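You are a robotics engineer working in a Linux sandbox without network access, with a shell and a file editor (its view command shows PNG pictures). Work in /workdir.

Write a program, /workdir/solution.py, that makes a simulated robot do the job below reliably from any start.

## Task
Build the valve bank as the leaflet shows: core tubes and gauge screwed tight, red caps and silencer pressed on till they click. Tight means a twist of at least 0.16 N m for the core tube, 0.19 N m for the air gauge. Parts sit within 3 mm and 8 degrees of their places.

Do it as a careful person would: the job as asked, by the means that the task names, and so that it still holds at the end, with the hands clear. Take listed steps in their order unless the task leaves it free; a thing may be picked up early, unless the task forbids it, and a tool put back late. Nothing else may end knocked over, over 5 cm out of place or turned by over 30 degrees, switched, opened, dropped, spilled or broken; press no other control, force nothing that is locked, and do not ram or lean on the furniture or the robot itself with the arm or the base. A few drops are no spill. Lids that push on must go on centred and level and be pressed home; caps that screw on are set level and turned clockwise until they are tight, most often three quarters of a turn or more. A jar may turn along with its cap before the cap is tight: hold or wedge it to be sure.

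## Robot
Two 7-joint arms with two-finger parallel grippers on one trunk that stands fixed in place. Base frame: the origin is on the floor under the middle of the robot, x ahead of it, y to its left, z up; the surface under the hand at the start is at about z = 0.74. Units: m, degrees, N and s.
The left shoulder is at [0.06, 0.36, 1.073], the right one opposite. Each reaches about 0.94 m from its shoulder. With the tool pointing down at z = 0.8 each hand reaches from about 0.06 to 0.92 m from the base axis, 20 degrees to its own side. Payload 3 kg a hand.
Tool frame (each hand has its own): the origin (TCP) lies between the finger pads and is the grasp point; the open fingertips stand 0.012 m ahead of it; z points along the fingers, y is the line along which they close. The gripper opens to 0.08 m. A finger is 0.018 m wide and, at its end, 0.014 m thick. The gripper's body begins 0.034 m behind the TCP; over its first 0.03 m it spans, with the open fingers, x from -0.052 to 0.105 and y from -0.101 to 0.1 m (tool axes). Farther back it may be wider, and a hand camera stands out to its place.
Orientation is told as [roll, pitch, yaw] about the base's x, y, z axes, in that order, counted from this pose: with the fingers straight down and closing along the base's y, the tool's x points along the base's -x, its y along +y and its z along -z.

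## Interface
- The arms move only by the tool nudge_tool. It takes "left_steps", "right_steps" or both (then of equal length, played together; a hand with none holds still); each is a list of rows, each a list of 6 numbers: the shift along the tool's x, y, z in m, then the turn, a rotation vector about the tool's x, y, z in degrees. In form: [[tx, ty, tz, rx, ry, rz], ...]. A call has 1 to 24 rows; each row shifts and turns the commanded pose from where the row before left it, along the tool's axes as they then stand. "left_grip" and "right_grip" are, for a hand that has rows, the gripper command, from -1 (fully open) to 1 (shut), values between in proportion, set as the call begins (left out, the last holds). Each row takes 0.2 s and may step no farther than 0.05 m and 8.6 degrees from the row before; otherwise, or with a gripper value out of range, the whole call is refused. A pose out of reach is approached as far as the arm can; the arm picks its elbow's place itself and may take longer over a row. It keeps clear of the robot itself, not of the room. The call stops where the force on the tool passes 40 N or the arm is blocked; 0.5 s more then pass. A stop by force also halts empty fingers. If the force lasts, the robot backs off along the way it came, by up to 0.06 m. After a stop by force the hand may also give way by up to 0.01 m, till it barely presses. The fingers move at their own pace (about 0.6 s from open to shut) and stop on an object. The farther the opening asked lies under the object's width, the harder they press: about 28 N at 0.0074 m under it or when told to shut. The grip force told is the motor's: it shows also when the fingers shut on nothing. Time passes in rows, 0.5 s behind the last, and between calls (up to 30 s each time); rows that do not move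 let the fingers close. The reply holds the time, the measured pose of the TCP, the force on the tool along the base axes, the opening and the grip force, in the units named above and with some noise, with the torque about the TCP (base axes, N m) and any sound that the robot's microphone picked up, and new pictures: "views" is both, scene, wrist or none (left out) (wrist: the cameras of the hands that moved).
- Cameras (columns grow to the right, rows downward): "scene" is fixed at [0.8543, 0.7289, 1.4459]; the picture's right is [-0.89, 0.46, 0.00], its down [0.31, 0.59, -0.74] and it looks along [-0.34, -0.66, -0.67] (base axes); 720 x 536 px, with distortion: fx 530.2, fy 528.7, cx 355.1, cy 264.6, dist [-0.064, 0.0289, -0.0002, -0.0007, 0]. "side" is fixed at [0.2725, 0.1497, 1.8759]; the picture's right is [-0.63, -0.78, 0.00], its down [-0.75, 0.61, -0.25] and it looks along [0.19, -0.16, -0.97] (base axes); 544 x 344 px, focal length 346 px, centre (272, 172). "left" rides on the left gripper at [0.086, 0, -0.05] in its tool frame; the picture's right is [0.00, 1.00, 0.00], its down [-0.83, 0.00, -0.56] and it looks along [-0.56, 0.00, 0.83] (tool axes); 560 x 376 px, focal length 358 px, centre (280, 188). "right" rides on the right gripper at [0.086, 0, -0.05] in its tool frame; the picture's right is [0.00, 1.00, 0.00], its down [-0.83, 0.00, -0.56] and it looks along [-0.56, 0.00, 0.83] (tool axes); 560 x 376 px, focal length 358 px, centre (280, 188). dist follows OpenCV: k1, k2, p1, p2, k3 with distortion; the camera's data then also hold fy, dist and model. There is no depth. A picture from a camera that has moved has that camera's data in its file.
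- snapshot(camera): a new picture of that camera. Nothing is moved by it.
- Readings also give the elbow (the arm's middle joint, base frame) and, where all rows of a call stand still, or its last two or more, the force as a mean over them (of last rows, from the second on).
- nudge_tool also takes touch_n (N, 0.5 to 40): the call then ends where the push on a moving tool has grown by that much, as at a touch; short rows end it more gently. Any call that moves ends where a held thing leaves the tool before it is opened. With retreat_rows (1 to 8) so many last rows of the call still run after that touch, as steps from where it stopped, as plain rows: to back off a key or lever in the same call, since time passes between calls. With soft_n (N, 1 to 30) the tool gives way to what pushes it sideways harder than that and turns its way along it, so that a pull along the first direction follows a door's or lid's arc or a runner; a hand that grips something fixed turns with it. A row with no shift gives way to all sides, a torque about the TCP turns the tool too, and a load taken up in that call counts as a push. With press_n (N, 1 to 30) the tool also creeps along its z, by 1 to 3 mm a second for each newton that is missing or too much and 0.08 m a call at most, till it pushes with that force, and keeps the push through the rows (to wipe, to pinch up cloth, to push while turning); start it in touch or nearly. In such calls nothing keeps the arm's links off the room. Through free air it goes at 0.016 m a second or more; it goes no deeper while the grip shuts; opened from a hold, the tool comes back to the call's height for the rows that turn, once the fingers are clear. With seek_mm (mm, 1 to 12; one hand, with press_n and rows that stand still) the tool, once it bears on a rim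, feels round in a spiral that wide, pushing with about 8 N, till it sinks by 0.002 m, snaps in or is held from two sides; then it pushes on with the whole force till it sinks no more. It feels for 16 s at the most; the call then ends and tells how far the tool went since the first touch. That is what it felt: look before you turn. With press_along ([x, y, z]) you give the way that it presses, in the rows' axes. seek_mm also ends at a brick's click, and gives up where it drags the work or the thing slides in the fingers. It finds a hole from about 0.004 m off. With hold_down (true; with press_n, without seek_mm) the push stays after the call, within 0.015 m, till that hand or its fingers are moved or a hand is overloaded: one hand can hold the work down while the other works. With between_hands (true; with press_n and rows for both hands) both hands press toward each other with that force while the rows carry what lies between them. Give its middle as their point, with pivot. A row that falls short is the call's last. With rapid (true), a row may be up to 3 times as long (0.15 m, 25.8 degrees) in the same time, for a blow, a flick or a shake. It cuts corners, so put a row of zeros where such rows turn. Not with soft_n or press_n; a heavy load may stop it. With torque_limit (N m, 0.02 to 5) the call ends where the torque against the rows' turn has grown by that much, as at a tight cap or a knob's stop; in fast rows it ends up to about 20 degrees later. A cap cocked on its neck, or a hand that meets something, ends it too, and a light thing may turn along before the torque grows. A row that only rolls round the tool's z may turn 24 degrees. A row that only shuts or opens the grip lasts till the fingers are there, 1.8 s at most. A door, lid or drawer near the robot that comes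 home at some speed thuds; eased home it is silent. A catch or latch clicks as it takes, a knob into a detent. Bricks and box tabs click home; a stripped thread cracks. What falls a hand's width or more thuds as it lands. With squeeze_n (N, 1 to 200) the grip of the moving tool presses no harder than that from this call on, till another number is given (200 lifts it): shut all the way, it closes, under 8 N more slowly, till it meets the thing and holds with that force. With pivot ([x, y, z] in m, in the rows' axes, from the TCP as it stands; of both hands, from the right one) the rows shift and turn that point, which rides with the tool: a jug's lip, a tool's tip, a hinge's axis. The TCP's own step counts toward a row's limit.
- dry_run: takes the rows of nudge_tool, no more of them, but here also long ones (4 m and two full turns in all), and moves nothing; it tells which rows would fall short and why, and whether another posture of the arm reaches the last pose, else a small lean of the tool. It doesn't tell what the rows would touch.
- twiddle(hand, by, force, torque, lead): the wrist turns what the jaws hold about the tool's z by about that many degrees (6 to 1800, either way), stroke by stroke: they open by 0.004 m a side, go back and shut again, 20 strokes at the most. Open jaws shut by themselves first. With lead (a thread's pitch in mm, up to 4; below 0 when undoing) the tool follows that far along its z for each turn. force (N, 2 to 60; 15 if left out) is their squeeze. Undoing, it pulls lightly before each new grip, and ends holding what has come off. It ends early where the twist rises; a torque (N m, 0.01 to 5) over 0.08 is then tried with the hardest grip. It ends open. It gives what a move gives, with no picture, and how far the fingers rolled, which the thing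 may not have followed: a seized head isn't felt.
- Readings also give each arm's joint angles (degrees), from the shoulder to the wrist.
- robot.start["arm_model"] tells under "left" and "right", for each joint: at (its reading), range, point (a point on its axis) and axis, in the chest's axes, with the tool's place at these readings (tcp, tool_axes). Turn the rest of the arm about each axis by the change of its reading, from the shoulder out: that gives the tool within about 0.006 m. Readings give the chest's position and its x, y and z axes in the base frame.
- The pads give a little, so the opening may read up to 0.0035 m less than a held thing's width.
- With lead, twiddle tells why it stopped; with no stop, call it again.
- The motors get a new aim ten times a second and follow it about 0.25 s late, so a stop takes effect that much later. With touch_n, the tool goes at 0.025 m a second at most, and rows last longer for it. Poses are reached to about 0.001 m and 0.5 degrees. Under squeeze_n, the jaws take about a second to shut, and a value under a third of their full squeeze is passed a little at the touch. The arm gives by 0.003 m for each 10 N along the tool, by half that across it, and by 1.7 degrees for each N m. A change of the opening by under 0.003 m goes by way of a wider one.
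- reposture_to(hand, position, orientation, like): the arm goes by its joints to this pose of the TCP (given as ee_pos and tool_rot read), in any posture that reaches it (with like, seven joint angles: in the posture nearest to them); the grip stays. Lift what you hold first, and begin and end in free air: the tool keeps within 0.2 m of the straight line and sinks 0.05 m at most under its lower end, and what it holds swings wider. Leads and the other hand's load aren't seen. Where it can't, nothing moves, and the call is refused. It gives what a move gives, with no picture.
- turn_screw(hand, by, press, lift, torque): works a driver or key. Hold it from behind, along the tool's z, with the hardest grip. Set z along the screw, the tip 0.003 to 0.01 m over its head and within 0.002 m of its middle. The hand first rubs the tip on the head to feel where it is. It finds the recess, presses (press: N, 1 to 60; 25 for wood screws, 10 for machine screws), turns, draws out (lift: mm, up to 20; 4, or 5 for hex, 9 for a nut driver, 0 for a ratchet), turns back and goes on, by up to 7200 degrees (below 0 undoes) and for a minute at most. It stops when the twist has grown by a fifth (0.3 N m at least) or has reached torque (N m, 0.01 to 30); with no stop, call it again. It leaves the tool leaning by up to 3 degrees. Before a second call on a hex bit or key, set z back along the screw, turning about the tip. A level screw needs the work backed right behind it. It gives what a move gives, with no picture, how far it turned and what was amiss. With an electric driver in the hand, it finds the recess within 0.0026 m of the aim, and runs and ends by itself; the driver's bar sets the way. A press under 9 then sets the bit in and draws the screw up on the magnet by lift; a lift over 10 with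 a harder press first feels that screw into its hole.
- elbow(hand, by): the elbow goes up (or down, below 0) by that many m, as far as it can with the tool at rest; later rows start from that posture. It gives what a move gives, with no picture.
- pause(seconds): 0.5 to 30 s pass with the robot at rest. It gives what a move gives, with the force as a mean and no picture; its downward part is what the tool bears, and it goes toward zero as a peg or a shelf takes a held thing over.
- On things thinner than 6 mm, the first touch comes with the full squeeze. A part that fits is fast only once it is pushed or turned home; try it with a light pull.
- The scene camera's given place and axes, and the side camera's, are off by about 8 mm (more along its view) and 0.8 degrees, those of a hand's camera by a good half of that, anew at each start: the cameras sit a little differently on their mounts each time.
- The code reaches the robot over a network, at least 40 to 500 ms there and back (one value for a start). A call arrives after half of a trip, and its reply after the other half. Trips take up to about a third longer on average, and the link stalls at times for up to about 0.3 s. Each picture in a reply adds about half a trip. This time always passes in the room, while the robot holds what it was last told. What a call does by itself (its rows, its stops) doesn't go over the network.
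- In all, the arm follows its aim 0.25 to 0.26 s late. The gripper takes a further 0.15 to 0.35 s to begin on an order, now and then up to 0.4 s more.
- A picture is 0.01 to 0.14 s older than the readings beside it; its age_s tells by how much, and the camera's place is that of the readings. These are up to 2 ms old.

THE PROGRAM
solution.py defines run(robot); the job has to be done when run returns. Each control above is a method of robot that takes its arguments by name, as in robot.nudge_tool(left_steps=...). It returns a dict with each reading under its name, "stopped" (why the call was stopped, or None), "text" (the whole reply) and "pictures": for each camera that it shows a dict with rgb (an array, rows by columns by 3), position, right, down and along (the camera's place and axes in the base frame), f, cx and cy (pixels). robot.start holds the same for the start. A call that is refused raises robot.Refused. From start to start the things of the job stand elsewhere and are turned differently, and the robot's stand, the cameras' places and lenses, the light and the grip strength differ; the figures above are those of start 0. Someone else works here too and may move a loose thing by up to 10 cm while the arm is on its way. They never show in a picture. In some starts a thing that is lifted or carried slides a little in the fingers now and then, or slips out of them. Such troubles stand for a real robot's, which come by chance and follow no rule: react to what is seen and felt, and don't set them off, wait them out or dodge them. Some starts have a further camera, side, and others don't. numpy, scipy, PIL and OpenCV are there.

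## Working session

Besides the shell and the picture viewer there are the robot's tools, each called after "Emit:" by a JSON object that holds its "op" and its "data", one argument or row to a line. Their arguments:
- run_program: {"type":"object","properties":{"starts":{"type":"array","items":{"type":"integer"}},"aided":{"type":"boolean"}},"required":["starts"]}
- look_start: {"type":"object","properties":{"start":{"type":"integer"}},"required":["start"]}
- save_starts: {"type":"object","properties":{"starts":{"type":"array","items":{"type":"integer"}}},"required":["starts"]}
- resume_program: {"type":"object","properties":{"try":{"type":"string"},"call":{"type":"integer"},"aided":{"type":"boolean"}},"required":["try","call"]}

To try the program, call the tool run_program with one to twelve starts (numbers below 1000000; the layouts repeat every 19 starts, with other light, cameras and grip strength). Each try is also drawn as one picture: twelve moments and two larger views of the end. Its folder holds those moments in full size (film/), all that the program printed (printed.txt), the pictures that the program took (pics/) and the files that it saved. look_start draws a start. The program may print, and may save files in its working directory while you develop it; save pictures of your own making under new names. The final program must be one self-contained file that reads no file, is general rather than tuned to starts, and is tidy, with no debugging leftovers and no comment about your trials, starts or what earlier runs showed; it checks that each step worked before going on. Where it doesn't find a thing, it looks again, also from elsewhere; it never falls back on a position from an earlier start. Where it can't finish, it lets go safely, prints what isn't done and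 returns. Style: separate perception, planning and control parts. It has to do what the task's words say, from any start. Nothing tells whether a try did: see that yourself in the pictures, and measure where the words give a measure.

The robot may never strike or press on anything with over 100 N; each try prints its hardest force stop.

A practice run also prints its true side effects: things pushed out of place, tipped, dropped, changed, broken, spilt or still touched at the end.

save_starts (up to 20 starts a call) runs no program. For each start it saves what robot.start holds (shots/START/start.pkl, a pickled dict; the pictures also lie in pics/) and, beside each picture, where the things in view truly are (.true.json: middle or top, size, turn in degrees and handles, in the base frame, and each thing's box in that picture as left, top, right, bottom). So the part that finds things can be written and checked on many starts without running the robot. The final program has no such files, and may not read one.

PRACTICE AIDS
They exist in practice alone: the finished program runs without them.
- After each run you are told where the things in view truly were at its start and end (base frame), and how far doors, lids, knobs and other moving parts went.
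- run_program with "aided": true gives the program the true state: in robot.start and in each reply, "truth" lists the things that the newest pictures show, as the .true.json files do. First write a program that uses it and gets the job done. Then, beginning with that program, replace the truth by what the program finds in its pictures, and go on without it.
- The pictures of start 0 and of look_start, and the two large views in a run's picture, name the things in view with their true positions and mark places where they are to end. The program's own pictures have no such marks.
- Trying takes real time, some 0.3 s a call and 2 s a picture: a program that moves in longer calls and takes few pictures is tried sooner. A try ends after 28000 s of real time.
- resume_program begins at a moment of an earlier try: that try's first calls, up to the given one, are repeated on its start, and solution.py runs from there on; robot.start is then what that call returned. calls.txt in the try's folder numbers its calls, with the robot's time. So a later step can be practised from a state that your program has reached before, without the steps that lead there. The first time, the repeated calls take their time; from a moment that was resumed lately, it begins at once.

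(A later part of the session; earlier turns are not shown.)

```bash
cd /workdir && sed -n 1,400p src/30_perception.py
```

```text
# ======================================================================================
# Perception
# ======================================================================================

TABLE_COLOUR = np.array([100.0, 131.0, 110.0], np.float32)
SURE, LIKELY, POSSIBLE = 0.66, 0.45, 0.3        # scores of a fit
STANDING, LYING, LEANING = range(3)             # efforts of a search
CAMERA_MOUNT = pose([0.086, 0.0, -0.05],
                    np.array([[0, 1, 0], [-0.8267, 0, -0.5627], [-0.5627, 0, 0.8267]]).T)
CELL, MAP_CORNER, MAP_SIZE = 2 * MM, np.array([0.1, -0.9]), (600, 900)      # the grid of the table's maps
SLIDE, SLIDE_AND_TURN = np.eye(6)[[0, 1]], np.eye(6)[[0, 1, 5]]             # freedoms of a fit
BY_SCORE = attrgetter("score")


def ramp(x, low, high):
    return np.clip((x - low) / (high - low), 0.0, 1.0)


def blur(image, sigma):
    return cv2.GaussianBlur(image, (0, 0), sigma)


def sample(image, uv):
    """Bilinear values of a picture at the pixel positions uv (..., 2); zero outside it."""
    flat = np.ascontiguousarray(uv, np.float32).reshape(-1, uv.shape[-2], 2)
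    values = cv2.remap(image, flat, None, cv2.INTER_LINEAR)
    return values.reshape(uv.shape[:-1] + image.shape[2:])


@dataclass
class Calibration:
    """What is learnt about a hand camera: how it really sits, and its colour balance."""
    mount: np.ndarray = field(default_factory=CAMERA_MOUNT.copy)
    gain: np.ndarray = field(default_factory=lambda: np.ones(3, np.float32))


class View:
    """One picture of a hand camera, with its colours and edges."""

    def __init__(self, picture, tcp, gap, calibration):
        axes = np.column_stack([picture["right"], picture["down"], picture["along"]])
        u, _, vt = np.linalg.svd(axes @ CAMERA_MOUNT[:3, :3].T)
        self.tool, self.gap, self.calibration = pose(tcp, u @ vt), gap, calibration
        self.focal, self.centre = picture["f"], np.array([picture["cx"], picture["cy"]]) - 0.5
        rgb = picture["rgb"].astype(np.float32)
        red, green, blue = np.log(rgb + 1).transpose(2, 0, 1)
        table = (red + blue - 2 * green < -0.3) & (red - green < -0.15) & (blue - green < 0.03)
        if table.mean() > 0.1:
            calibration.gain = TABLE_COLOUR / np.median(rgb[table], axis=0)
        self.pixels, self.gain = picture["rgb"], calibration.gain

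    @property
    def rgb(self):
        return self.pixels.astype(np.float32) * self.gain

    @property
    def camera(self):
        return self.tool @ self.calibration.mount

    def project(self, points, frame=np.eye(4)):
        """Pixels and depths of points given in a frame, or in each of a stack of frames."""
        T = inverse(self.camera) @ frame
        local = points @ np.swapaxes(T[..., :3, :3], -1, -2) + T[..., None, :3, 3]
        depth = np.maximum(local[..., 2], 5 * MM)
        return local[..., :2] / depth[..., None] * self.focal + self.centre, depth

    def on_plane(self, uv, z):
        """Where the rays through pixels meet the level plane at height z."""
        camera, flat = self.camera, (np.asarray(uv) - self.centre) / self.focal
        rays = flat @ camera[:3, :2].T + camera[:3, 2]
        return camera[:3, 3] + rays * ((z - camera[2, 3]) / np.minimum(rays[..., 2:], -0.02))

    def shows(self, thing):
        (uv,), (depth,) = self.project(thing.middle[None])
        margin = 0.5 * thing.shape.radius * self.focal / depth
        return depth > 30 * MM and (abs(uv - self.centre) < self.centre + margin).all()

    def outline(self, solids, frame, margin=0):
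        """Mask of the pixels that solids cover."""
        mask = np.zeros(self.pixels.shape[:2], np.uint8)
        for solid in solids:
            uv, depth = self.project(solid.corners, frame)
            if depth.max() > 5 * MM:
                cv2.fillConvexPoly(mask, cv2.convexHull(uv.round().astype(np.int32)), 1)
        return cv2.dilate(mask, np.ones((2 * margin + 1,) * 2, np.uint8)) > 0

    def unmasked(self):
        """The same view for looking between the fingers."""
        view = copy.copy(self)
        view.clear = np.ones(self.pixels.shape[:2], np.float32)
        return view

    @cached_property
    def clear(self):
        """1 where the hand's own fingers are not in the way."""
        mask = ~self.outline(fingers(self.gap).solids, self.tool, margin=8)
        mask[[0, -1]] = mask[:, [0, -1]] = False
        return mask.astype(np.float32)

    @cached_property
    def colours(self):
        """For each colour, how surely each pixel has it, from 0 to 255."""
        rgb = blur(self.rgb, 0.6)
        red, green, blue = np.log(rgb + 8).transpose(2, 0, 1)
        warmth, yellow, light = red - green, green - blue, rgb.max(axis=2)
        is_red = ramp(warmth - 0.8 * yellow, 0.1, 0.4)
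        is_green = ramp(-warmth, 0.08, 0.18) * ramp(light, 28, 45)
        is_warm = ramp(warmth + 0.6 * yellow, 0.1, 0.3) * ramp(warmth, -0.15, 0.0) * (1 - is_red)
        neutral = np.clip(1 - is_red - is_green - is_warm, 0, 1)
        pale = neutral * ramp(light, 45, 75)
        shares = {RED: is_red, GREEN: is_green, PALE: pale, STEEL: pale, BLACK: neutral * ramp(light, 85, 55),
                  JET: neutral * ramp(light, 52, 34), BRASS: is_warm * ramp(yellow, 0.2, 0.45),
                  BROWN: is_warm * ramp(warmth, 0.05, 0.22) * ramp(yellow, 0.2, 0.4),
                  WOOD: is_warm * ramp(yellow, 0.62, 0.5)}
        return {colour: np.uint8(255 * share) for colour, share in shares.items()}

    def colour(self, colour):
        """How surely each pixel has a colour and is no part of the hand, from 0 to 1."""
        return self.colours[colour] * (self.clear / 255)

    @cached_property
    def edges(self):
        """Edge strength against the surroundings, as the cosine and sine of twice the direction."""
        logs = np.log(blur(self.rgb, 0.7) + 12)
        level = logs.mean(axis=2, keepdims=True)
        channels = np.concatenate([level, 1.5 * (logs - level)], axis=2)
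        dx, dy = (cv2.Scharr(channels, cv2.CV_32F, *order) / 32 for order in ((1, 0), (0, 1)))
        xx, yy, xy = (dx * dx).sum(axis=2), (dy * dy).sum(axis=2), (dx * dy).sum(axis=2)
        strength = np.sqrt(xx + yy) + 1e-6
        scale = 1 / (strength * (1.5 * blur(strength, 2.5) + 0.25 * strength + 0.012))
        return np.dstack([yy - xx, -2 * xy]) * (scale * self.clear)[..., None]

    @cached_property
    def broad_edges(self):
        return 1.5 * blur(self.edges, 1.8)


def collar_marks(view):
    """Middles of the brass blobs that have a collar's size."""
    brass = cv2.resize(view.colour(BRASS), None, fx=3, fy=3, interpolation=cv2.INTER_CUBIC) > 0.5
    marks = []
    for contour in cv2.findContours(brass.astype(np.uint8), cv2.RETR_EXTERNAL, cv2.CHAIN_APPROX_NONE)[0]:
        hull = cv2.convexHull(contour)
        moments = cv2.moments(hull)
        if moments["m00"] < 400 or hull.min() < 3 or (hull.max(axis=0) > np.array(brass.shape[::-1]) - 4).any():
            continue
        rim = view.on_plane((hull[:, 0] + 0.5) / 3 - 0.5, TABLE_Z + COLLAR_Z)[:, :2]
        narrow, wide = sorted(cv2.minAreaRect(rim.astype(np.float32))[1])
        if 16 * MM < narrow < 22 * MM and wide < 30 * MM and cv2.contourArea(contour) > 0.85 * moments["m00"]:
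            marks.append((np.array([moments["m10"], moments["m01"]]) / moments["m00"] + 0.5) / 3 - 0.5)
    return np.reshape(marks, (-1, 2))


def find_manifold(views):
    """The manifold's rough pose, from the evenest row of four collars; None if there is none."""
    best, found = 10 * MM, None
    for view in views:
        spots = view.on_plane(collar_marks(view), TABLE_Z + COLLAR_Z)
        for right, left in itertools.permutations(spots, 2):
            row = left - right
            error = abs(np.linalg.norm(row) - (SEATS[0] - SEATS[-1])) / 2 + sum(
                np.linalg.norm(spots - right - row * k / 3, axis=1).min() for k in (1, 2))
            if row[1] > 0 and error < best:
                best, found = error, at_height(pose((left + right) / 2, turn(z=heading(row) - 90)), TABLE_Z)
    return found


def calibrate(views, manifold):
    """Adjusts the hands' calibrations and the manifold's pose together to the collars as seen.

    Returns the pose and the typical error left, in pixels."""
    collars = np.array([[0, y, COLLAR_Z] for y in SEATS])
    hands = list({id(view.calibration): view.calibration for view in views}.values())
    sightings = []
    for view in views:
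        marks = collar_marks(view)
        for uv, spot in zip(marks, view.on_plane(marks, TABLE_Z + COLLAR_Z)):
            misses = np.linalg.norm(apply(manifold, collars) - spot, axis=1)
            if misses.min() < 25 * MM:
                sightings.append((view, collars[[misses.argmin()]], uv))
    spread = np.tile([6 * MM] * 3 + [0.6] * 3, len(hands))

    def adopt(x):
        for hand, values in zip(hands, (x[3:] * spread).reshape(-1, 6)):
            hand.mount = CAMERA_MOUNT @ pose(values[:3], turn(*values[3:]))
        return manifold @ pose([x[0] * MM, x[1] * MM, 0], turn(z=x[2]))

    def errors(x):
        frame = adopt(x)
        return np.concatenate([view.project(point, frame)[0][0] - uv for view, point, uv in sightings]
                              + [0.1 * x[3:]])

    fit = least_squares(errors, np.zeros(3 + len(spread)), loss="soft_l1", f_scale=0.3)
    return adopt(fit.x), np.median(abs(fit.fun[:2 * len(sightings)]))


@dataclass(eq=False)
class Thing:
    shape: Shape
    pose: np.ndarray
    kind: Kind = None
    score: float = 0.0

    @property
    def middle(self):
        return apply(self.pose, self.shape.middle)

    @property
    def cloud(self):
        return apply(self.pose, self.shape.cloud)

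    @property
    def freedoms(self):
        """The ways in which it can visibly move while it rests as it does."""
        return SLIDE if self.kind and self.kind.round and abs(self.pose[2, 2]) > 0.99 else SLIDE_AND_TURN

    @property
    def stands(self):
        return self.pose[2, 2] > 0.99

    @property
    def doubtful(self):
        return self.score < SURE and not self.stands

    def hides(self, points, eye):
        back = inverse(self.pose)
        return self.shape.hides(apply(back, points), apply(back, eye))

    def clearance(self, other):
        """How far it keeps from another thing, at least; below zero if it cuts into it."""
        apart = np.linalg.norm(self.middle - other.middle) - self.shape.radius - other.shape.radius
        return apart if apart > 0.01 else other.shape.distance(apply(inverse(other.pose), self.cloud)).min()

    def screens(self, other, eye):
        """Whether it may stand between the eye and another thing."""
        ray = other.middle - eye
        nearest = eye + ray * np.clip((self.middle - eye) @ ray / (ray @ ray), 0, 1)
        return np.linalg.norm(self.middle - nearest) < self.shape.radius + other.shape.radius


def up_in(part):
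    """The direction in a part that is up, as its kind's rests are given."""
    up = part.pose[2, :3]
    return np.array([np.hypot(up[0], up[1]), 0, up[2]]) if part.kind.round else up


def rest_of(part):
    """The number, in its kind's list, of the rest that a part is nearest to."""
    return int(np.argmax(np.array(part.kind.rests) @ up_in(part)))


def leans(part):
    return angle_between(np.array(part.kind.rests[rest_of(part)]), up_in(part)) > 3


class Sighting:
    """The surface and the edges of a thing that a view ought to show."""

    def __init__(self, thing, view, others=()):
        shape, eye = thing.shape, view.camera[:3, 3]
        local_eye = apply(inverse(thing.pose), eye)
        screens = [other for other in others if other.screens(thing, eye)]

        def unhidden(points):
            world = apply(thing.pose, points)
            seen = sample(view.clear, view.project(world)[0]) > 0.9
            for other in screens:
                seen &= ~other.hides(world, eye)
            return seen

        points, normals, colours = shape.surface
        rays = unit(local_eye - points)
        facing = (rays * normals).sum(axis=1)
        mirrors_room = (2 * facing[:, None] * normals - rays) @ thing.pose[2, :3] > 0.4
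        keep = (facing > 0.15) & (colours > 0) & ((colours != STEEL) | mirrors_room)
        keep[keep] = ~shape.hides(points[keep], local_eye)
        points, colours = points[keep], colours[keep]
        area = facing[keep] / np.sqrt(np.bincount(colours, facing[keep])[colours])
        area /= max(area.sum(), 1e-9)
        seen = unhidden(points) if len(points) else np.zeros(0, bool)
        self.patches = [(colour, points[seen & (colours == colour)], area[seen & (colours == colour)])
                        for colour in set(colours[seen])]
        self.area = area[seen].sum()

        edges = shape.edges
        rays = unit(local_eye - edges[:, :3])
        first, second = ((rays * edges[:, k:k + 3]).sum(axis=1) > 0 for k in (6, 9))
        crease = (edges[:, 6:9] * edges[:, 9:12]).sum(axis=1) < 0.8
        weight = np.where(first != second, 1.0, 0.4 * (first & crease)) * edges[:, 12]
        keep = weight > 0
        keep[keep] = ~shape.hides(edges[keep, :3], local_eye)
        edges = edges[keep]
        step = np.diff([view.project(edges[:, :3] + k * MM * edges[:, 3:6], thing.pose)[0] for k in (0, 1)], axis=0)[0]
        weight = weight[keep] * np.linalg.norm(step, axis=1)
        seen = unhidden(edges[:, :3])
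        weight, twice = weight[seen] / weight.sum(), 2 * np.arctan2(step[seen, 1], step[seen, 0])
        self.view, self.lines, self.share = view, edges[seen, :3], weight.sum()
        self.pixels = view.project(self.lines, thing.pose)[0]
        self.strokes = step[seen] * edges[seen, 12:] / MM
        self.expected = np.column_stack([np.cos(twice), np.sin(twice)]) * weight[:, None]
        self.sharpness = 1 / (np.linalg.norm(thing.middle - eye) + 0.1) ** 2

    def discount(self, other):
        """Takes no more credit for edges that are those of another sighting in the same view."""
        apart, along = self.pixels[:, None] - other.pixels, unit(other.strokes)
        lengthwise = (apart * along).sum(axis=2)
        across = np.linalg.norm(apart - lengthwise[..., None] * along, axis=2)
        same = ((abs(lengthwise) < np.linalg.norm(other.strokes, axis=1)) & (across < 2)
                & (abs(unit(self.strokes) @ along.T) > 0.95))
        self.expected[same.any(axis=1)] = 0

    def in_sight(self, poses):
        """For each pose, the share of it that is in the picture and not behind the fingers."""
        return sample(self.view.clear, self.view.project(self.lines[::8], poses)[0]).mean(axis=1)

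    def colour_fit(self, poses):
        return sum(((sample(self.view.colours[colour], self.view.project(points, poses)[0]) / 127.5 - 1) @ area
                    for colour, points, area in self.patches), np.zeros(len(poses)))

    def edge_fit(self, poses, broad):
        found = sample(self.view.broad_edges if broad else self.view.edges, self.view.project(self.lines, poses)[0])
        return np.einsum("hnk,nk->h", found, self.expected)


class Match:
    """Rates poses close to a thing's own by how well they agree with several views."""

    def __init__(self, thing, views, others=()):
        views = sorted((view for view in views if view.shows(thing)),
                       key=lambda view: np.linalg.norm(view.camera[:3, 3] - thing.middle))
        sightings = (Sighting(thing, view, others) for view in views)
        least = min(0.3, 0.02 / thing.shape.radius)
        nearest = itertools.islice((sighting for sighting in sightings if sighting.share > least), 6)
        self.sightings = heapq.nlargest(4, nearest, key=lambda sighting: sighting.share ** 2 * sighting.sharpness)

    def fits(self, poses, broad=False):
        """The agreement in colour and in edges, each about 1 at best."""
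        weights = np.array([s.sharpness * (s.in_sight(poses) + 1e-3) for s in self.sightings]).T
        areas, shares = np.array([(s.area + 1e-6, s.share) for s in self.sightings]).T
        colour = np.array([s.colour_fit(poses) for s in self.sightings]).T
        edge = np.array([s.edge_fit(poses, broad) for s in self.sightings]).T
        return (weights * colour).sum(axis=1) / (weights @ areas), (weights * edge).sum(axis=1) / (weights @ shares)

    def rate(self, poses, broad=False):
        colour, edge = self.fits(poses, broad)
        return (0.5 if broad else 0.25) * colour + edge


def moved(thing, steps):
    """The thing's pose after each of the steps (shift, then turn about its middle)."""
    poses = np.tile(np.eye(4), (len(steps), 1, 1))
    turns = Rotation.from_rotvec(steps[:, 3:] / thing.shape.radius).as_matrix()
    poses[:, :3, :3] = turns @ thing.pose[:3, :3]
    poses[:, :3, 3] = turns @ (thing.pose[:3, 3] - thing.middle) + thing.middle + steps[:, :3]
    return poses


def refine(thing, views, others, freedoms, strides=(3, 1.5, 0.8, 0.4, 0.2)):
    """Climbs from a thing's pose to the best one nearby, along the given rows of freedoms."""
    combinations = np.array([c for c in itertools.product((0, -1, 1), repeat=len(freedoms))
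                             if np.count_nonzero(c) <= 2])
    thing, match = replace(thing, score=-1.0), None
    for stride in strides:
        if match is None or stride > 0.5:
            match = Match(thing, views, others)
        if not match.sightings:
            return replace(thing, score=-1.0)
        for _ in range(6):
            poses = moved(thing, combinations @ freedoms * stride * MM)
            rates = match.rate(poses, broad=stride > 1)
            thing.pose, thing.score = poses[rates.argmax()], rates.max()
            if rates.argmax() == 0:
                break
    return thing


def own_score(thing, views, others):
    """A thing's rate without the edges that its neighbours account for."""
    match = Match(thing, views, others)
    for sighting, other in itertools.product(match.sightings, others):
        if thing.clearance(other) < 0.06:
            sighting.discount(Sighting(other, sighting.view))
    evidence = ramp(sum(sighting.share for sighting in match.sightings), 0.0, 0.7)
    return evidence * match.rate(thing.pose[None])[0] if match.sightings else -1.0


def right_way_round(part, views):
    """The part, turned end for end if the views show that its hole is not where its foot is thought to be."""
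    if not part.kind.hollow:
        return part
    circle = np.array([turn(z=angle)[:, 0] for angle in range(0, 360, 30)])
    flipped = replace(part, pose=part.pose @ pose(2 * part.shape.middle, turn(x=180)))
    evidence = 0.0
    for view, (sign, T) in itertools.product(views, ((1, part.pose), (-1, flipped.pose))):
        ray = T[:3, 3] - view.camera[:3, 3]
        hole, face = (view.project(radius * circle, T)[0] for radius in (2 * MM, 8 * MM))
        if unit(ray) @ T[:3, 2] > 0.4 and sample(view.colour(part.kind.telltale), face).mean() > 0.8:
            darkness = 1 - np.divide(*(np.median(sample(view.pixels, uv)[:, 0]) + 1 for uv in (hole, face)))
```

```bash
cd /workdir && sed -n 401,732p src/30_perception.py
```

```text
            evidence += sign * (darkness - 0.25) / (ray @ ray)
    return part if evidence >= 0 else flipped


def cell_of(points):
    cells = np.clip(((points[..., :2] - MAP_CORNER) / CELL).round().astype(int), 0, np.array(MAP_SIZE) - 1)
    return cells[..., 0], cells[..., 1]


def colour_map(views, colour, z):
    """A map of the level plane at z: the most that any view shows of a colour there."""
    cells = np.dstack([*np.indices(MAP_SIZE) * CELL + MAP_CORNER[:, None, None], np.full(MAP_SIZE, z)])
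    most = np.zeros(MAP_SIZE, np.float32)
    for view in views:
        uv, depth = view.project(cells)
        most = np.maximum(most, sample(view.colour(colour), uv) * (depth > 0.02))
    return most


def place_of(cells):
    """Points of the table from (column, row) positions in a map."""
    return np.insert(np.asarray(cells, float)[..., ::-1] * CELL + MAP_CORNER, 2, TABLE_Z, axis=-1)


def relief(things):
    """A map of the height of the table with things on it."""
    heights = np.full(MAP_SIZE, TABLE_Z)
    solids = [apply(thing.pose, solid.corners) for thing in things for solid in thing.shape.solids]
    for corners in sorted(solids, key=lambda corners: corners[:, 2].max()):
        footprint = cv2.convexHull(np.column_stack(cell_of(corners)[::-1]).astype(np.int32))
        cv2.fillConvexPoly(heights, footprint, corners[:, 2].max())
    return heights


def resting(shape, rotation, spots, ground):
    """Poses of a shape that is turned so and let down till it touches, with its middle over each of the spots."""
    feelers = shape.feelers @ rotation.T
    poses = np.tile(pose(rotation=rotation), (len(spots), 1, 1))
    poses[:, :2, 3] = spots[:, :2]
    poses[:, 2, 3] = (ground[cell_of(spots[:, None] + feelers)] - feelers[:, 2]).max(axis=1)
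    poses[:, :3, 3] -= rotation @ shape.middle
    return poses


class Finder:
    """Fits parts into views, in among other things."""

    def __init__(self, views, others):
        self.views, self.others, self.ground = views, others, relief(others)

    def guesses(self, kind, ups, spots, least_views=1):
        """The three best rough poses of a part with one of the sides up and its middle over one of the spots.

        What is hidden of it is judged for a pose that rests at about the spots' height."""
        guesses = []
        for up in np.array(ups, float):
            count = max(1, round(24 * up[0])) if kind.round else 24
            for yaw in np.arange(count) * 360 / count:
                poses = resting(kind.shape, turn(z=yaw) @ swing(up, UP), spots, self.ground)
                off = abs(poses[:, 2, 3] + (kind.shape.corners @ up).min() - spots[:, 2])
                level = np.flatnonzero(off < off.min() + 10 * MM)
                probe = level[np.linalg.norm(spots[level] - spots[level].mean(axis=0), axis=1).argmin()]
                match = Match(Thing(kind.shape, poses[probe]), self.views, self.others)
                if len(match.sightings) >= least_views:
                    rates = match.rate(poses, broad=True)
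                    for _ in range(3 if count == 1 else 1):
                        guesses.append(Thing(kind.shape, poses[rates.argmax()], kind, rates.max()))
                        rates[np.linalg.norm(spots - spots[rates.argmax()], axis=1) < 6 * MM] = -1
        guesses = heapq.nlargest(3, guesses, key=BY_SCORE)
        return [guess for guess in guesses if guess.score > max(POSSIBLE, guesses[0].score - 0.15)]

    def checked(self, fits, discount=0.0):
        return [replace(fit, score=own_score(fit, self.views, self.others) - discount) for fit in fits
                if fit.score > POSSIBLE and all(fit.clearance(other) > -3 * MM for other in self.others)]

    def level_fits(self, kind, ups, spots):
        return self.checked(refine(guess, self.views, self.others, guess.freedoms)
                            for up in ups for guess in self.guesses(kind, [up], spots))

    def leaning_fits(self, kind, spots):
        """Fits of a part that leans on something, which takes uneven ground and more than one view."""
        if np.ptp(self.ground[cell_of(spots[:, None] + kind.shape.feelers)]) < 2 * MM:
            return []
        fits = []
        for guess in self.guesses(kind, kind.leanings, spots, least_views=2):
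            tilts = [[0, 0, 0, *axis] for axis in guess.pose[:3, :2 if kind.round else 3].T]
            fits.append(refine(guess, self.views, self.others, np.vstack([np.eye(6)[:3], tilts])))
        return self.checked((fit for fit in fits if fit.pose[2, 2] < 0.98
                             and any(fit.clearance(other) < 3 * MM for other in self.others)), discount=0.06)

    def fits(self, regions, effort):
        """Fits of parts in regions, each a kind and spots.

        It tries standing parts first and, till one is sure and as far as the effort allows, lying and leaning ones."""
        fits = []
        for stage in range(effort + 1):
            for kind, spots in regions:
                if stage == LEANING:
                    fits += self.leaning_fits(kind, spots)
                else:
                    fits += self.level_fits(kind, kind.rests[:1] if stage == STANDING else kind.rests[1:], spots)
            if any(fit.score > SURE for fit in fits):
                break
        return sorted(fits, key=BY_SCORE, reverse=True)

    def identify(self, kinds, start, end, effort):
        """The part that fits best with its middle over about a level line; None if none does."""
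        along, regions = unit((end - start + 1e-6) * [1, 1, 0]), []
        for kind in kinds:
            step = min(3.5 * MM, kind.shape.radius / 7)
            offsets = itertools.product(np.arange(-5 * step, flat_distance(start, end) + 5 * step, step),
                                        np.arange(-5, 6) * step)
            regions.append((kind, start + np.array([a * along + b * np.cross(UP, along) for a, b in offsets])))
        fits = self.fits(regions, effort)
        return right_way_round(fits[0], self.views) if fits else None


class Scene:
    """What is known of the table and the things on it."""

    def __init__(self, manifold, views):
        self.manifold = Thing(MANIFOLD, manifold)
        self.loose, self.fitted, self.phantoms = [], [], []
        greenness = colour_map(views, GREEN, TABLE_Z)
        green = cv2.morphologyEx(np.uint8(greenness > 0.7), cv2.MORPH_OPEN, np.ones((7, 7)))
        cloth = cv2.morphologyEx(np.uint8(greenness > 0.97), cv2.MORPH_OPEN, np.ones((15, 15)))
        _, labels, stats, _ = cv2.connectedComponentsWithStats(cloth)
        wide = np.flatnonzero(stats[1:, cv2.CC_STAT_AREA] * CELL ** 2 > 0.02) + 1
        rim = cv2.convexHull(cv2.findNonZero(np.uint8(np.isin(labels, wide))))
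        self.inland = cv2.distanceTransform(cv2.fillConvexPoly(np.zeros_like(green), rim, 1), cv2.DIST_L2, 5) * CELL
        self.far_edge = place_of(rim[:, 0])[:, 0].max()
        self.leaflets = self.find_leaflet(green, views)
        self.blocks = self.find_blocks(views)

    @property
    def fixtures(self):
        return [self.manifold, *self.blocks, *self.leaflets, *self.fitted]

    @property
    def things(self):
        return self.fixtures + self.loose

    @property
    def pressed(self):
        """The parts that were pressed on till they clicked, the latest first."""
        return [part for part in reversed(self.fitted) if part.kind.clicks]

    def find_leaflet(self, green, views):
        """The leaflet is a wide patch of the table that is never seen green, with green around it."""
        front, side = np.linspace(-0.2, 0.2, 21), np.linspace(0.01, 0.09, 5)
        around = np.array([(-0.012, y, 0) for y in front] + [(x, y, 0) for x in side for y in (-0.222, 0.222)])
        within = np.array([(0.012, y, 0) for y in front] + [(x, y, 0) for x in side for y in (-0.198, 0.198)])
        offsets = np.array(list(itertools.product(np.arange(0.08, 0.45, 0.008), np.arange(-0.4, 0.4, 0.008), [0])))
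        spots = (self.manifold.pose[:3, 3] + offsets)[:, None]
        best, guess = 0.5, None
        for yaw in range(-30, 31, 2):
            R = turn(z=yaw)
            contrast = (green[cell_of(spots + around @ R.T)].mean(axis=1)
                        - green[cell_of(spots + within @ R.T)].mean(axis=1))
            contrast *= self.inland[cell_of(spots[:, 0])] > 0.03
            if contrast.max() > best:
                best, guess = contrast.max(), pose(spots[contrast.argmax(), 0], R)
        return [] if guess is None else [refine(Thing(LEAFLET, guess), views, [], SLIDE_AND_TURN, (6, 3, 1.5, 0.8))]

    def find_blocks(self, views):
        top = TABLE_Z + BLOCK.corners[:, 2].max()
        wood = np.uint8(colour_map(views, WOOD, top) * (1 - colour_map(views, GREEN, top)) > 0.5)
        wood = cv2.morphologyEx(wood, cv2.MORPH_CLOSE, np.ones((7, 7))) * (self.inland > 0)
        wood = cv2.morphologyEx(wood, cv2.MORPH_OPEN, np.ones((9, 9)))
        blocks = []
        for contour in cv2.findContours(wood, cv2.RETR_EXTERNAL, cv2.CHAIN_APPROX_SIMPLE)[0]:
            if 0.004 < cv2.contourArea(contour) * CELL ** 2 < 0.016:
                corners = place_of(cv2.boxPoints(cv2.minAreaRect(contour)))
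                long_side = max(corners[1] - corners[0], corners[2] - corners[1], key=np.linalg.norm)
                guess = Thing(BLOCK, pose(corners.mean(axis=0), turn(z=heading(long_side) - 90)))
                blocks.append(refine(guess, views, [], SLIDE_AND_TURN, (6, 3, 1.5, 0.8)))
        return [block for block in blocks if block.score > POSSIBLE]

    def settled(self, part):
        """A part that was let go, as it will come to rest."""
        up, now = np.array(part.kind.rests[rest_of(part)], float), part.pose[2, :3]
        if part.kind.round:
            up = turn(z=heading(now)) @ up
        rotation = swing(part.pose[:3, :3] @ up, UP) @ part.pose[:3, :3]
        return replace(part, pose=resting(part.shape, rotation, part.middle[None], relief(self.things))[0])

    def traces(self, colour, views, reach):
        """Blobs of a colour that no known thing accounts for, the largest first: (view, pixel)."""
        found = []
        for view in views:
            mask = view.colour(colour)
            if colour == JET:       # the manifold's shadows look black too; there only a full patch counts
                mask[view.outline(MANIFOLD.solids, self.manifold.pose, margin=3)] *= 0.4
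            for thing in self.things:
                alike = [solid for solid in thing.shape.solids if colour in SHADES[solid.colour]]
                mask = mask * ~view.outline(alike, thing.pose, margin=3)
            scale = view.focal / (view.camera[2, 3] - TABLE_Z) * 0.8
            density = blur(mask, (3 if colour == PALE else 5) * MM * scale)
            uv = np.argwhere((density == cv2.dilate(density, np.ones((9, 9)))) & (density > 0.3))[:, ::-1]
            found += [(density[v, u], view, (u, v)) for (u, v), spot in zip(uv, view.on_plane(uv, TABLE_Z))
                      if self.inland[cell_of(spot)] > 8 * MM and np.linalg.norm(spot - view.camera[:3, 3]) < reach]
        return [trace[1:] for trace in sorted(found, key=lambda trace: -trace[0])]

    def line_of_sight(self, view, pixel):
        """The ends of the line over which a part at a pixel must be, on the table or on top of the valve bank."""
        bank = relief([self.manifold, *self.fitted])
        level = next((z for z in TABLE_Z + np.arange(0.1, 0.045, -0.004)
                      if bank[cell_of(view.on_plane(pixel, z))] >= z), TABLE_Z)
        return view.on_plane(pixel, level), view.on_plane(pixel, level + 0.04)

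    def discover(self, views, wanted=STEPS, reach=0.55, fresh=slice(None)):
        """Adds the new parts that plainly stand in the fresh views, then searches harder for missing ones."""
        for thorough, colour in itertools.product((False, True), (JET, RED, BRASS, BROWN, PALE)):
            kinds = [kind for kind in STEPS if kind.telltale == colour or {kind.telltale, colour} == {BRASS, BROWN}]
            if thorough:
                kinds = [kind for kind in kinds if kind in wanted and self.lacks(kind)]
            tried = []
            for view, (u, v) in self.traces(colour, views[fresh], reach) if kinds else []:
                start, end = self.line_of_sight(view, (u, v))
                if any(flat_distance((start + end) / 2, spot) < 0.0125 for spot in tried) or any(
                        view.outline(part.shape.solids, part.pose, margin=2)[v, u] for part in self.loose
                        if part.kind in kinds and flat_distance(end, part.middle) < 0.1):
                    continue
                effort = STANDING if not thorough else LEANING if len(tried) < 4 else LYING
                tried.append((start + end) / 2)
                part = Finder(views, self.things).identify(kinds, start, end, effort)
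                if part and (thorough or part.score > SURE):
                    self.admit(part)
                if thorough and all(self.sure_of(kind) for kind in kinds):
                    break

    def admit(self, part):
        """Adds a part that is missing; a spare one, or one where none turned out to be twice, has to be surer."""
        rival = 0 if self.lacks(part.kind) else min((other.score for other in self.parts(part.kind)), default=SURE)
        if sum(phantom.kind is part.kind and flat_distance(phantom.middle, part.middle) < 0.012
               and rest_of(phantom) == rest_of(part) for phantom in self.phantoms) > 1:
            rival = SURE
        if part.score > max(LIKELY, min(rival, SURE)):
            self.loose.append(part)

    def disbelieve(self, part):
        self.loose.remove(part)
        self.phantoms.append(part)

    def comb(self, kinds, views, effort, near=None):
        """Looks for missing parts where no colour gives them away: on their seats, and pale ones on the manifold."""
        tile = np.array([(x, y, 0) for x, y in itertools.product(np.arange(-5, 6) * 2.7 * MM, repeat=2)])
        tiles = [apply(self.manifold.pose, tile + (x, y, 0))
                 for x, y in itertools.product(np.arange(-0.048, 0.08, 0.027), np.arange(-0.2, 0.21, 0.027))]
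        tiles = [spots for spots in tiles if near is None or flat_distance(spots.mean(axis=0), near) < 0.11]
        for kind in filter(self.lacks, kinds):
            fits = [Thing(kind.shape, shifted(seat, kind.travel * UP), kind) for seat in self.seats(kind)]
            fits = [replace(fit, score=own_score(fit, views, self.things)) for fit in fits]
            if kind.telltale == PALE:
                fits += Finder(views, self.things).fits([(kind, spots) for spots in tiles], effort)
            for fit in sorted(fits, key=BY_SCORE, reverse=True):
                if all(fit.clearance(other) > -3 * MM for other in self.loose):
                    self.admit(fit)

    def review(self, part, views):
        """Brings a loose part in line with new views, and forgets it if they show that it is gone."""
        others = self.others(part)
        fit = refine(part, views, others, part.freedoms)
        fit.score = own_score(fit, views, others)
        if flat_distance(fit.middle, part.middle) > 4 * MM and fit.score < LIKELY:
            fit.score = 0.0
        if fit.score < SURE:
            spot = np.append(part.middle[:2], part.cloud[:, 2].min())
            other = Finder(views, others).identify([part.kind], spot, spot, LEANING)
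            margin = 0.08 / len(views) ** 2     # one view alone is easily misled
            fit = other if other and other.score > fit.score + margin else fit
        if fit.score < POSSIBLE:
            self.disbelieve(part)
        else:
            part.pose, part.score = right_way_round(fit, views).pose, fit.score

    def review_all(self, views):
        """Reviews the loose parts that the views show well."""
        for part in list(self.loose):
            near = [view for view in views if np.linalg.norm(view.camera[:3, 3] - part.middle) < 0.4]
            if sum(s.share for s in Match(part, near, self.others(part)).sightings) > 1.2:
                self.review(part, near)

    def others(self, thing):
        return [other for other in self.things if other is not thing]

    def seats(self, kind):
        """The poses at which parts of a kind are still missing, from left to right."""
        seats = [self.manifold.pose @ pose((0, y, kind.home)) for y in kind.seats]
        return [seat for seat in seats if not any(
            part.kind is kind and flat_distance(part.pose[:, 3], seat[:, 3]) < 0.01 for part in self.fitted)]

    def parts(self, kind):
        """The surest loose parts of a kind, no more than are needed."""
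        parts = sorted((part for part in self.loose if part.kind is kind), key=BY_SCORE, reverse=True)
        return parts[:len(self.seats(kind))]

    def started(self, kind):
        """A loose part that stands on its thread, with its seat; None if there is none."""
        return next(((part, seat) for part, seat in itertools.product(self.parts(kind), self.seats(kind))
                     if kind.thread and part.stands and flat_distance(part.middle, seat[:, 3]) < 4 * MM), None)

    def lacks(self, kind):
        return len(self.parts(kind)) < len(self.seats(kind))

    def sure_of(self, kind):
        return not self.lacks(kind) and not any(part.doubtful for part in self.parts(kind))


def is_missing(thing, views, others):
    """Whether every view that ought to show a thing shows that it is not there."""
    matches = [Match(thing, [view], others) for view in views]
    return max((match.rate(thing.pose[None], broad=True)[0] for match in matches if match.sightings), default=1) < 0.6


def pose_in_hand(load, view):
    """Where a held part is in the tool's frame: as it was taken, unless the view clearly shows that it has slid."""
    view = view.unmasked()
    expected, hand = replace(load, pose=view.tool @ load.pose), [Thing(fingers(view.gap), view.tool)]
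    y = view.tool[:3, 1]
    freedoms, pivots = np.array([[*UP, 0, 0, 0], [*np.cross(y, UP), 0, 0, 0], [0, 0, 0, *y]]), (0, -12, 12)
    if load.kind.round:
        freedoms, pivots = freedoms[:1], (0,)
    pads = view.tool @ pose((0, 0, PAD))
    guesses = [shifted(pads @ pose(rotation=turn(y=pivot)) @ inverse(pads) @ expected.pose, -slide * UP)
               for slide in (0, 5 * MM, 10 * MM) for pivot in pivots]
    kept = refine(expected, [view], hand, freedoms, strides=(0.15,))
    fits = [refine(replace(load, pose=guess), [view], hand, freedoms) for guess in guesses]
    best = max([kept, *(fit for fit in fits if -1 * MM < expected.middle[2] - fit.middle[2] < 13 * MM)], key=BY_SCORE)
    needed = max(LIKELY, kept.score + 0.2) if kept.score > -1 else SURE
    slid = np.linalg.norm(best.cloud - expected.cloud, axis=1).max() > 2 * MM
    return inverse(view.tool) @ best.pose if slid and best.score > needed else load.pose
```

```bash
cd /workdir && cat src/60_job.py
```

```text
# ======================================================================================
# The job
# ======================================================================================


class Cell:
    """Both arms and the scene: takes the hands about and looks for things."""

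    def __init__(self, robot):
        self.rig = Rig(robot)
        self.arms = {hand: Arm(self.rig, hand) for hand in HANDS}
        self.scene = None

    def route(self, arm, target, opening):
        if self.scene is None:
            return [target]
        width = arm.gap if arm.load else max(opening, arm.gap)
        return Obstacles(self.scene).route(arm.hand, arm.goal, target, width, arm.load)

    def travel(self, arm, target, opening=SHUT):
        """Takes the hand over everything to a pose; empty fingers take the opening on the way."""
        corners = self.route(arm, target, opening)
        if corners is None:
            raise Trouble(f"there is no free way for the {arm.name} arm")
        arm.raise_elbow()
        if arm.load:
            arm.move(*corners, stride=0.025)
        else:
            arm.move(*corners, opening=opening, squeeze_n=FULL_SQUEEZE)
        arm.raise_elbow()

    def visit(self, arm, target):
        """Takes the empty hand to a pose if it can get there, and tells whether it did."""
        corners = self.route(arm, target, WIDEST)
        with suppress(Trouble):
            if corners and arm.reaches(corners):
                self.travel(arm, target, WIDEST)
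                return True
        return False

    def park(self, arm):
        if not close(arm.goal, arm.hand.parked, 0.01, 5) and not self.visit(arm, arm.hand.parked):
            arm.unwind()

    def arm_for(self, hand):
        """The arm of a hand, once the other one is out of its way."""
        for arm in self.arms.values():
            if arm.hand is not hand:
                self.park(arm)
        arm = self.arms[hand]
        arm.raise_elbow()
        if arm.contorted:
            arm.unwind()
        return arm

    def views_from(self, stations):
        """A view from each (hand, pose) that can be got at."""
        for hand, T in stations:
            arm = self.arm_for(hand)
            if self.visit(arm, T):
                yield arm.look()

    def survey(self):
        """Finds the manifold, calibrates the cameras on it and finds everything else."""
        overview = []
        for yaw in (0, 40, -40):
            overview += self.views_from(outlooks(yaw))
            manifold = find_manifold(overview)
            if manifold is not None:
                views = overview + list(self.views_from(tours(manifold)))
                manifold, error = calibrate(views, manifold)
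                if error < 1.0:
                    self.scene = Scene(manifold, overview)
                    self.scene.discover(views)
                    self.scene.comb(STEPS, views, STANDING)
                    return self.search(STEPS, views=views)
        raise Defeat("the manifold was not found")

    def inspect(self, spot, kinds):
        """Looks at a spot from several sides, brings the scene up to date there and returns the views."""
        views = list(self.views_from(Obstacles(self.scene).viewpoints(spot)))
        self.scene.review_all(views)
        self.scene.discover(views, kinds)
        return views

    def search(self, kinds, spot=None, views=()):
        """Looks around a spot, and then all over the table, till no part of the kinds is missing."""
        scene, views, inspected = self.scene, list(views), set(self.scene.loose)

        def confirm():
            for part in [part for kind in kinds for part in scene.parts(kind) if part not in inspected]:
                inspected.add(part)
                if part.doubtful and part in scene.loose:
                    self.inspect(part.middle, kinds)

        def look(stations):
            confirm()
            for view in self.views_from(itertools.takewhile(lambda _: any(map(scene.lacks, kinds)), stations)):
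                views.append(view)
                scene.review_all(views[-3:])
                scene.discover(views, kinds, fresh=slice(-1, None))
                confirm()

        if spot is not None:
            views += self.inspect(spot, kinds)
            confirm()
            scene.comb(kinds, views, LYING, near=spot)
        look(outlooks(yaw=25, first=spot))
        scene.comb(kinds, views, LEANING)
        look(scouting(scene, spot))

    def reconsider(self, kind):
        """Resets the arms, looks again at the parts of a kind and searches for any that are in doubt."""
        for hand in HANDS:
            self.park(self.arm_for(hand))
            self.arms[hand].unwind()
        for part in self.scene.parts(kind):
            self.inspect(part.middle, [kind])
            if part in self.scene.loose and part.doubtful:
                self.scene.disbelieve(part)
        self.search([kind])


class Screwing:
    """Screws in a part that sits on its thread, by turning a hand about the fingers."""

    def __init__(self, cell, kind, seat, arm=None):
        self.cell, self.kind, self.fitted, self.seat = cell, kind, Thing(kind.shape, seat, kind), seat[:3, 3]
        self.arm = arm or cell.arm_for(nearest_hand(self.seat))
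        self.thread, self.turned = kind.thread, 0.0
        self.width, self.height = kind.grips[0].width * MM, kind.grips[0].point[2] * MM + PAD

    def come_over(self, position, opening):
        """Brings the open hand over the part, wound back; returns how far it is free to turn there."""
        arm = self.arm
        first, last = Obstacles(self.cell.scene).stroke(arm.hand, position, opening)
        if first - last < 20:
            raise Defeat("there is no room to turn the hand")
        if angle_between(arm.goal[:3, 2], -UP) > 3 or flat_distance(arm.goal[:, 3], position) > 3 * MM:
            self.cell.travel(arm, pose(position + HOVER * UP, attitude(first)), opening + 8 * MM)
            arm.feel(pose(position, attitude(first)), force=6, stride=5 * MM)
        arm.grip(opening)
        arm.roll(arm.hand.spin(arm.goal) - first)
        arm.raise_elbow(allowed=35)
        return first - last

    def run_down(self):
        """Turns the part down its thread in long strokes; the hand may hold it already. Ends open."""
        arm, opening, jams = self.arm, self.width + 9 * MM, 0
        enough = self.turned + self.thread.angle + 60
        while self.turned < enough:
            rise = self.kind.travel * max(1 - self.turned / self.thread.angle, 0)
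            position = self.seat + (self.height + rise) * UP
            if arm.gap < self.width + 2 * MM:
                span = arm.hand.spin(arm.goal) - Obstacles(self.cell.scene).stroke(arm.hand, position, opening)[1]
            else:
                span = self.come_over(position, opening)
                arm.settle(pose(position, attitude(arm.hand.spin(arm.goal))), tolerance=0.6 * MM)
                arm.grip(SHUT, squeeze=SCREW_SQUEEZE)
                if abs(arm.gap - self.width) > 3 * MM:
                    arm.grip(opening)
                    self.turned = 0.0
                    raise Trouble(f"the {self.kind.name} is not on its seat")
            start = arm.hand.spin(arm.pose)
            stop = arm.roll(span, lead=LEAD, torque_limit=0.1, squeeze_n=SCREW_SQUEEZE)
            stroke = start - arm.hand.spin(arm.pose)
            jammed = stop and self.turned + stroke < 0.85 * self.thread.angle
            if jammed:
                jams += 1
                arm.roll(-stroke, lead=LEAD)
            else:
                self.turned += max(stroke, 10)
            arm.grip(opening)
            if jams > 5:
                raise Defeat(f"the {self.kind.name} jams in its thread")
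            if stop and not jammed:
                return

    def is_down(self, T):
        """Feels with the palm for the part's top; leaves the hand just clear of it."""
        arm = self.arm
        arm.settle(shifted(T, 4 * MM * UP), tolerance=0.6 * MM)
        if not arm.feel(shifted(T, -3 * MM * UP), force=3) or arm.pose[2, 3] > T[2, 3] + 0.4 * MM:
            return False
        arm.settle(at_height(T, arm.pose[2, 3] + 0.6 * MM))
        return True

    def tighten(self):
        """Turns slowly till the twist is well past tight, and tells whether it got there."""
        arm, nut = self.arm, self.thread.nut
        height = self.kind.shape.corners[:, 2].max() - PALM + 1.6 * MM if nut else self.height
        position, opening = self.seat + height * UP, nut + 11 * MM if nut else self.width + 9 * MM
        for _ in range(4):
            span = self.come_over(position, opening)
            arm.roll(max(span / 2 - 25, 0))
            wound = pose(position, attitude(arm.hand.spin(arm.goal)))
            if not nut:
                arm.settle(wound)
            elif not self.is_down(wound):
                return False
            arm.grip(SHUT, squeeze=SCREW_SQUEEZE)
            stop = arm.roll(min(span, 48), pace=2, torque_limit=self.thread.tight + 0.08)
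            arm.grip(opening)
            if stop and "torque" in stop:
                return True
        return False

    def work(self):
        """Runs the part down and tightens it; once it is in its thread, it keeps at it after a trouble."""
        for _ in range(3):
            try:
                self.run_down()
                if self.tighten():
                    return
            except Trouble as trouble:
                if not self.turned:
                    raise
                print(f"Trying again: {trouble}.")
                self.arm.withdraw()
        raise Defeat(f"the {self.kind.name} does not get tight")

    def run(self):
        try:
            self.work()
            self.cell.scene.fitted.append(self.fitted)
        finally:
            self.arm.withdraw()


class Pressing:
    """Presses parts home till the count of clicks has reached a number."""

    def __init__(self, cell, arm, clicks):
        self.cell, self.arm, self.clicks = cell, arm, clicks

    @property
    def done(self):
        return self.cell.rig.clicks >= self.clicks

    def press(self):
        """Presses down where the hand is, harder and harder."""
        for force in (10, 16, 24):
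            self.arm.push(force)
            if self.done:
                return

    def tamp(self, part):
        """Presses on a part's top with the shut fingertips."""
        arm = self.arm
        top = pose([*part.pose[:2, 3], part.cloud[:, 2].max() + TIPS])
        top[:3, :3] = attitude(arm.hand.spin(arm.goal))
        self.cell.travel(arm, backed(top, 0.03), SHUT)
        arm.settle(backed(top, 6 * MM))
        if arm.feel(backed(top, -3 * MM), force=3, stride=1 * MM):
            self.press()
        arm.back_off()

    def make_sure(self, parts):
        """Tamps one part after the other till the count is right."""
        for part in parts:
            if not self.done:
                self.tamp(part)
        if not self.done:
            raise Trouble("a pressed part has not clicked")


class Errand:
    """One move of one part, from the last look at it till the hand has backed off."""

    def __init__(self, cell, move):
        self.cell, self.scene, self.move = cell, cell.scene, move
        self.arm, self.part, self.kind = cell.arm_for(move.hand), move.part, move.part.kind

    def aim(self):
        """Looks at the part from close by and corrects the move."""
        arm, move, part, before = self.arm, self.move, self.part, self.part.pose
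        self.cell.travel(arm, backed(move.pick, HOVER), move.opening)
        view = arm.look()
        self.scene.review(part, [view])
        self.scene.discover([view], reach=0.22, wanted=())
        pick = part.pose @ inverse(before) @ move.pick
        if part not in self.scene.loose or not close(pick, move.pick, 8 * MM, 12):
            raise Trouble(f"the {self.kind.name} is not where it was thought to be")
        _, opening = Obstacles(self.scene, without=part).reach_for(arm.hand, pick, move.width)
        if opening is None:
            raise Trouble(f"the fingers have no room at the {self.kind.name}")
        self.move = replace(move, pick=pick, opening=opening)

    def take(self):
        arm, move, part = self.arm, self.move, self.part
        arm.move(backed(move.pick, HOVER - 5 * MM), opening=move.opening)
        for target, stride in ((backed(move.pick, 4 * MM), 5 * MM), (move.pick, 1 * MM)):
            if arm.feel(target, force=6, stride=stride) and (inverse(arm.pose) @ move.pick)[2, 3] > 1.5 * MM:
                raise Trouble(f"the fingers met something on their way to the {self.kind.name}")
        arm.settle(move.pick, tolerance=0.6 * MM)
        arm.grip(SHUT)
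        if arm.gap < EMPTY:
            self.scene.disbelieve(part)
        if arm.gap < EMPTY or abs(arm.gap - move.width + 0.5 * MM) > 3 * MM and not move.rough:
            raise Trouble(f"the fingers did not close on the {self.kind.name}")
        self.scene.loose.remove(part)
        arm.load = replace(part, pose=inverse(move.pick) @ part.pose)

    def carry(self, result):
        """Brings the load to just over a pose."""
        self.cell.travel(self.arm, shifted(result, 0.02 * UP) @ inverse(self.arm.load.pose))
        self.check_hold()

    def check_hold(self):
        if self.arm.gap < EMPTY:
            raise Trouble(f"the {self.kind.name} has slipped out")

    def lower(self, target, opening):
        """Lowers the load toward a pose till it touches, and lets go."""
        self.arm.feel(target, force=2)
        self.check_hold()
        self.scene.loose.append(self.scene.settled(self.arm.let_go(opening)))

    def set_down(self, result, opening):
        self.carry(result)
        self.lower(shifted(result, -8 * MM * UP) @ inverse(self.arm.load.pose), opening)

    def has_caught(self):
        """Tries with a light pull whether the load has caught in its thread."""
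        arm, start = self.arm, self.arm.goal
        if not arm.feel(shifted(start, 10 * MM * UP), force=10, stride=1 * MM):
            return False
        arm.move(start)
        return arm.gap > EMPTY

    def insert(self):
        """Brings the load into its seat, as far as it goes without being screwed or pressed.

        Returns how far the fingers may open there."""
        arm, move, kind = self.arm, self.move, self.kind

        def tool_at(height):
            return at_height(move.result, TABLE_Z + height) @ inverse(arm.load.pose)

        def entered():
            self.check_hold()
            return (arm.pose @ arm.load.pose)[2, 3] < TABLE_Z + kind.entered

        self.carry(at_height(move.result, TABLE_Z + kind.mouth))
        arm.load.pose = pose_in_hand(arm.load, arm.look())
        _, release = Obstacles(self.scene).squeeze_in(arm.hand, tool_at(kind.home), move.width)
        if release is None:
            raise Trouble(f"the {kind.name} has slid too far in the fingers")
        arm.settle(tool_at(kind.mouth + 4 * MM))
        arm.feel(tool_at(kind.home - 3 * MM), force=4)
        for attempt in range(4):
            if entered():
                break
            if attempt % 2 and not kind.round:
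                held = arm.goal @ arm.load.pose
                turns = [held @ pose(rotation=turn(z=yaw)) @ inverse(arm.load.pose) for yaw in (3, -3, 0)]
                arm.push(6, arm.rows_through(turns, stride=MM, swivel=1))
            else:
                arm.push(8, seek_mm=3)
        if not entered() and not (kind.thread and self.has_caught()):
            raise Trouble(f"the {kind.name} does not go into its seat")
        if (arm.pose @ arm.load.pose)[2, 3] > TABLE_Z + kind.home + kind.travel + 1.5 * MM:
            arm.push(6)
        return release

    def fit(self):
        arm, kind = self.arm, self.kind
        fitted = Thing(kind.shape, self.move.result, kind)
        started = Thing(kind.shape, shifted(fitted.pose, kind.travel * UP), kind, SURE)
        pressing = Pressing(self.cell, arm, self.cell.rig.clicks + 1)
        release = self.insert()
        if kind.thread and angle_between(arm.goal[:3, 2], -UP) < 3:
            arm.load = None
            Screwing(self.cell, kind, fitted.pose, arm).run()
            return
        if kind.clicks:
            pressing.press()
        arm.let_go(release)
        arm.back_off()
        if is_missing(started if kind.thread else fitted, [arm.look()], self.scene.things):
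            raise Trouble(f"the {kind.name} is not seen on its seat")
        if kind.clicks:
            pressing.make_sure([fitted, *self.scene.pressed])
        if kind.thread:
            self.scene.loose.append(started)
        else:
            self.scene.fitted.append(fitted)

    def abort(self):
        """Gets the hand free: a load goes back where it came from, or else straight down."""
        arm, move = self.arm, self.move
        if arm.load:
            arm.grip(SHUT)
        for put_away in (lambda: self.set_down(self.part.pose, move.opening),
                         lambda: self.lower(at_height(arm.goal, TABLE_Z), move.opening)):
            with suppress(Trouble):
                if arm.load and arm.gap > EMPTY:
                    put_away()
        arm.withdraw()

    def run(self):
        try:
            self.aim()
            self.take()
            if self.move.seated:
                self.fit()
            else:
                self.set_down(self.move.result, self.move.release)
                self.arm.back_off()
                self.cell.search([self.kind], spot=self.scene.loose[-1].middle)
        except (Trouble, Defeat):
            self.abort()
            raise


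def choose(cell, kind, failed):
    """The best move that has not failed before and that the arm can make; None if there is none."""
    for move in next_moves(cell.scene, kind):
        if any(close(move.pick, pick, 6 * MM, 25) for pick in failed):
            continue
        arm = cell.arm_for(move.hand)
        corners = whole_way(cell.scene, move, arm.goal)
        if corners and arm.reaches(corners):
            return move
    return None


def fit_all(cell, kind):
    """Does one step of the leaflet."""
    scene, failed, setbacks = cell.scene, [], 0
    for _ in range(6 * len(kind.seats) + 14):
        if not scene.seats(kind) or setbacks > 3:
            break
        if scene.started(kind):
            part, seat = scene.started(kind)
            scene.loose.remove(part)
            task = Screwing(cell, kind, seat)
        elif move := choose(cell, kind, failed):
            task = Errand(cell, move)
            failed.append(move.pick)
        else:
            failed, setbacks = [], setbacks + 1
            cell.reconsider(kind)
            continue
        try:
            task.run()
            failed = []
        except Trouble as trouble:
            print(f"Trying again: {trouble}.")
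            cell.search([task.kind], spot=task.arm.pose[:3, 3])
    if scene.seats(kind):
        raise Defeat(f"no further {kind.name} could be fitted")


def check_bank(cell):
    """Looks the whole bank over, and fits or presses again any part that has come off or was heard to pop."""
    scene = cell.scene
    views = list(cell.views_from(Obstacles(scene).viewpoints(scene.manifold.middle, distance=0.3)))
    gone = [part for part in scene.pressed if is_missing(part, views, scene.others(part))]
    scene.fitted = [part for part in scene.fitted if part not in gone]
    for part in reversed(gone):
        print(f"Trying again: a {part.kind.name} has come off.")
        cell.search([part.kind], spot=part.middle)
        fit_all(cell, part.kind)
    if cell.rig.clicks < len(scene.pressed):
        hand = nearest_hand(scene.manifold.middle)
        Pressing(cell, cell.arm_for(hand), len(scene.pressed)).make_sure(scene.pressed)


def undone(scene):
    counts = [(kind, len(scene.seats(kind) if scene else kind.seats)) for kind in STEPS]
    return ", ".join(f"{count} x {kind.name}" for kind, count in counts if count) or "none"


def run(robot):
    cell = Cell(robot)
    try:
        cell.survey()
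        for kind in STEPS:
            fit_all(cell, kind)
        check_bank(cell)
        print("The valve bank is built.")
    except (Trouble, Defeat) as reason:
        print(f"Giving up: {reason}. Parts not fitted: {undone(cell.scene)}.")
    for arm in cell.arms.values():
        with suppress(Trouble):
            cell.park(arm)
```

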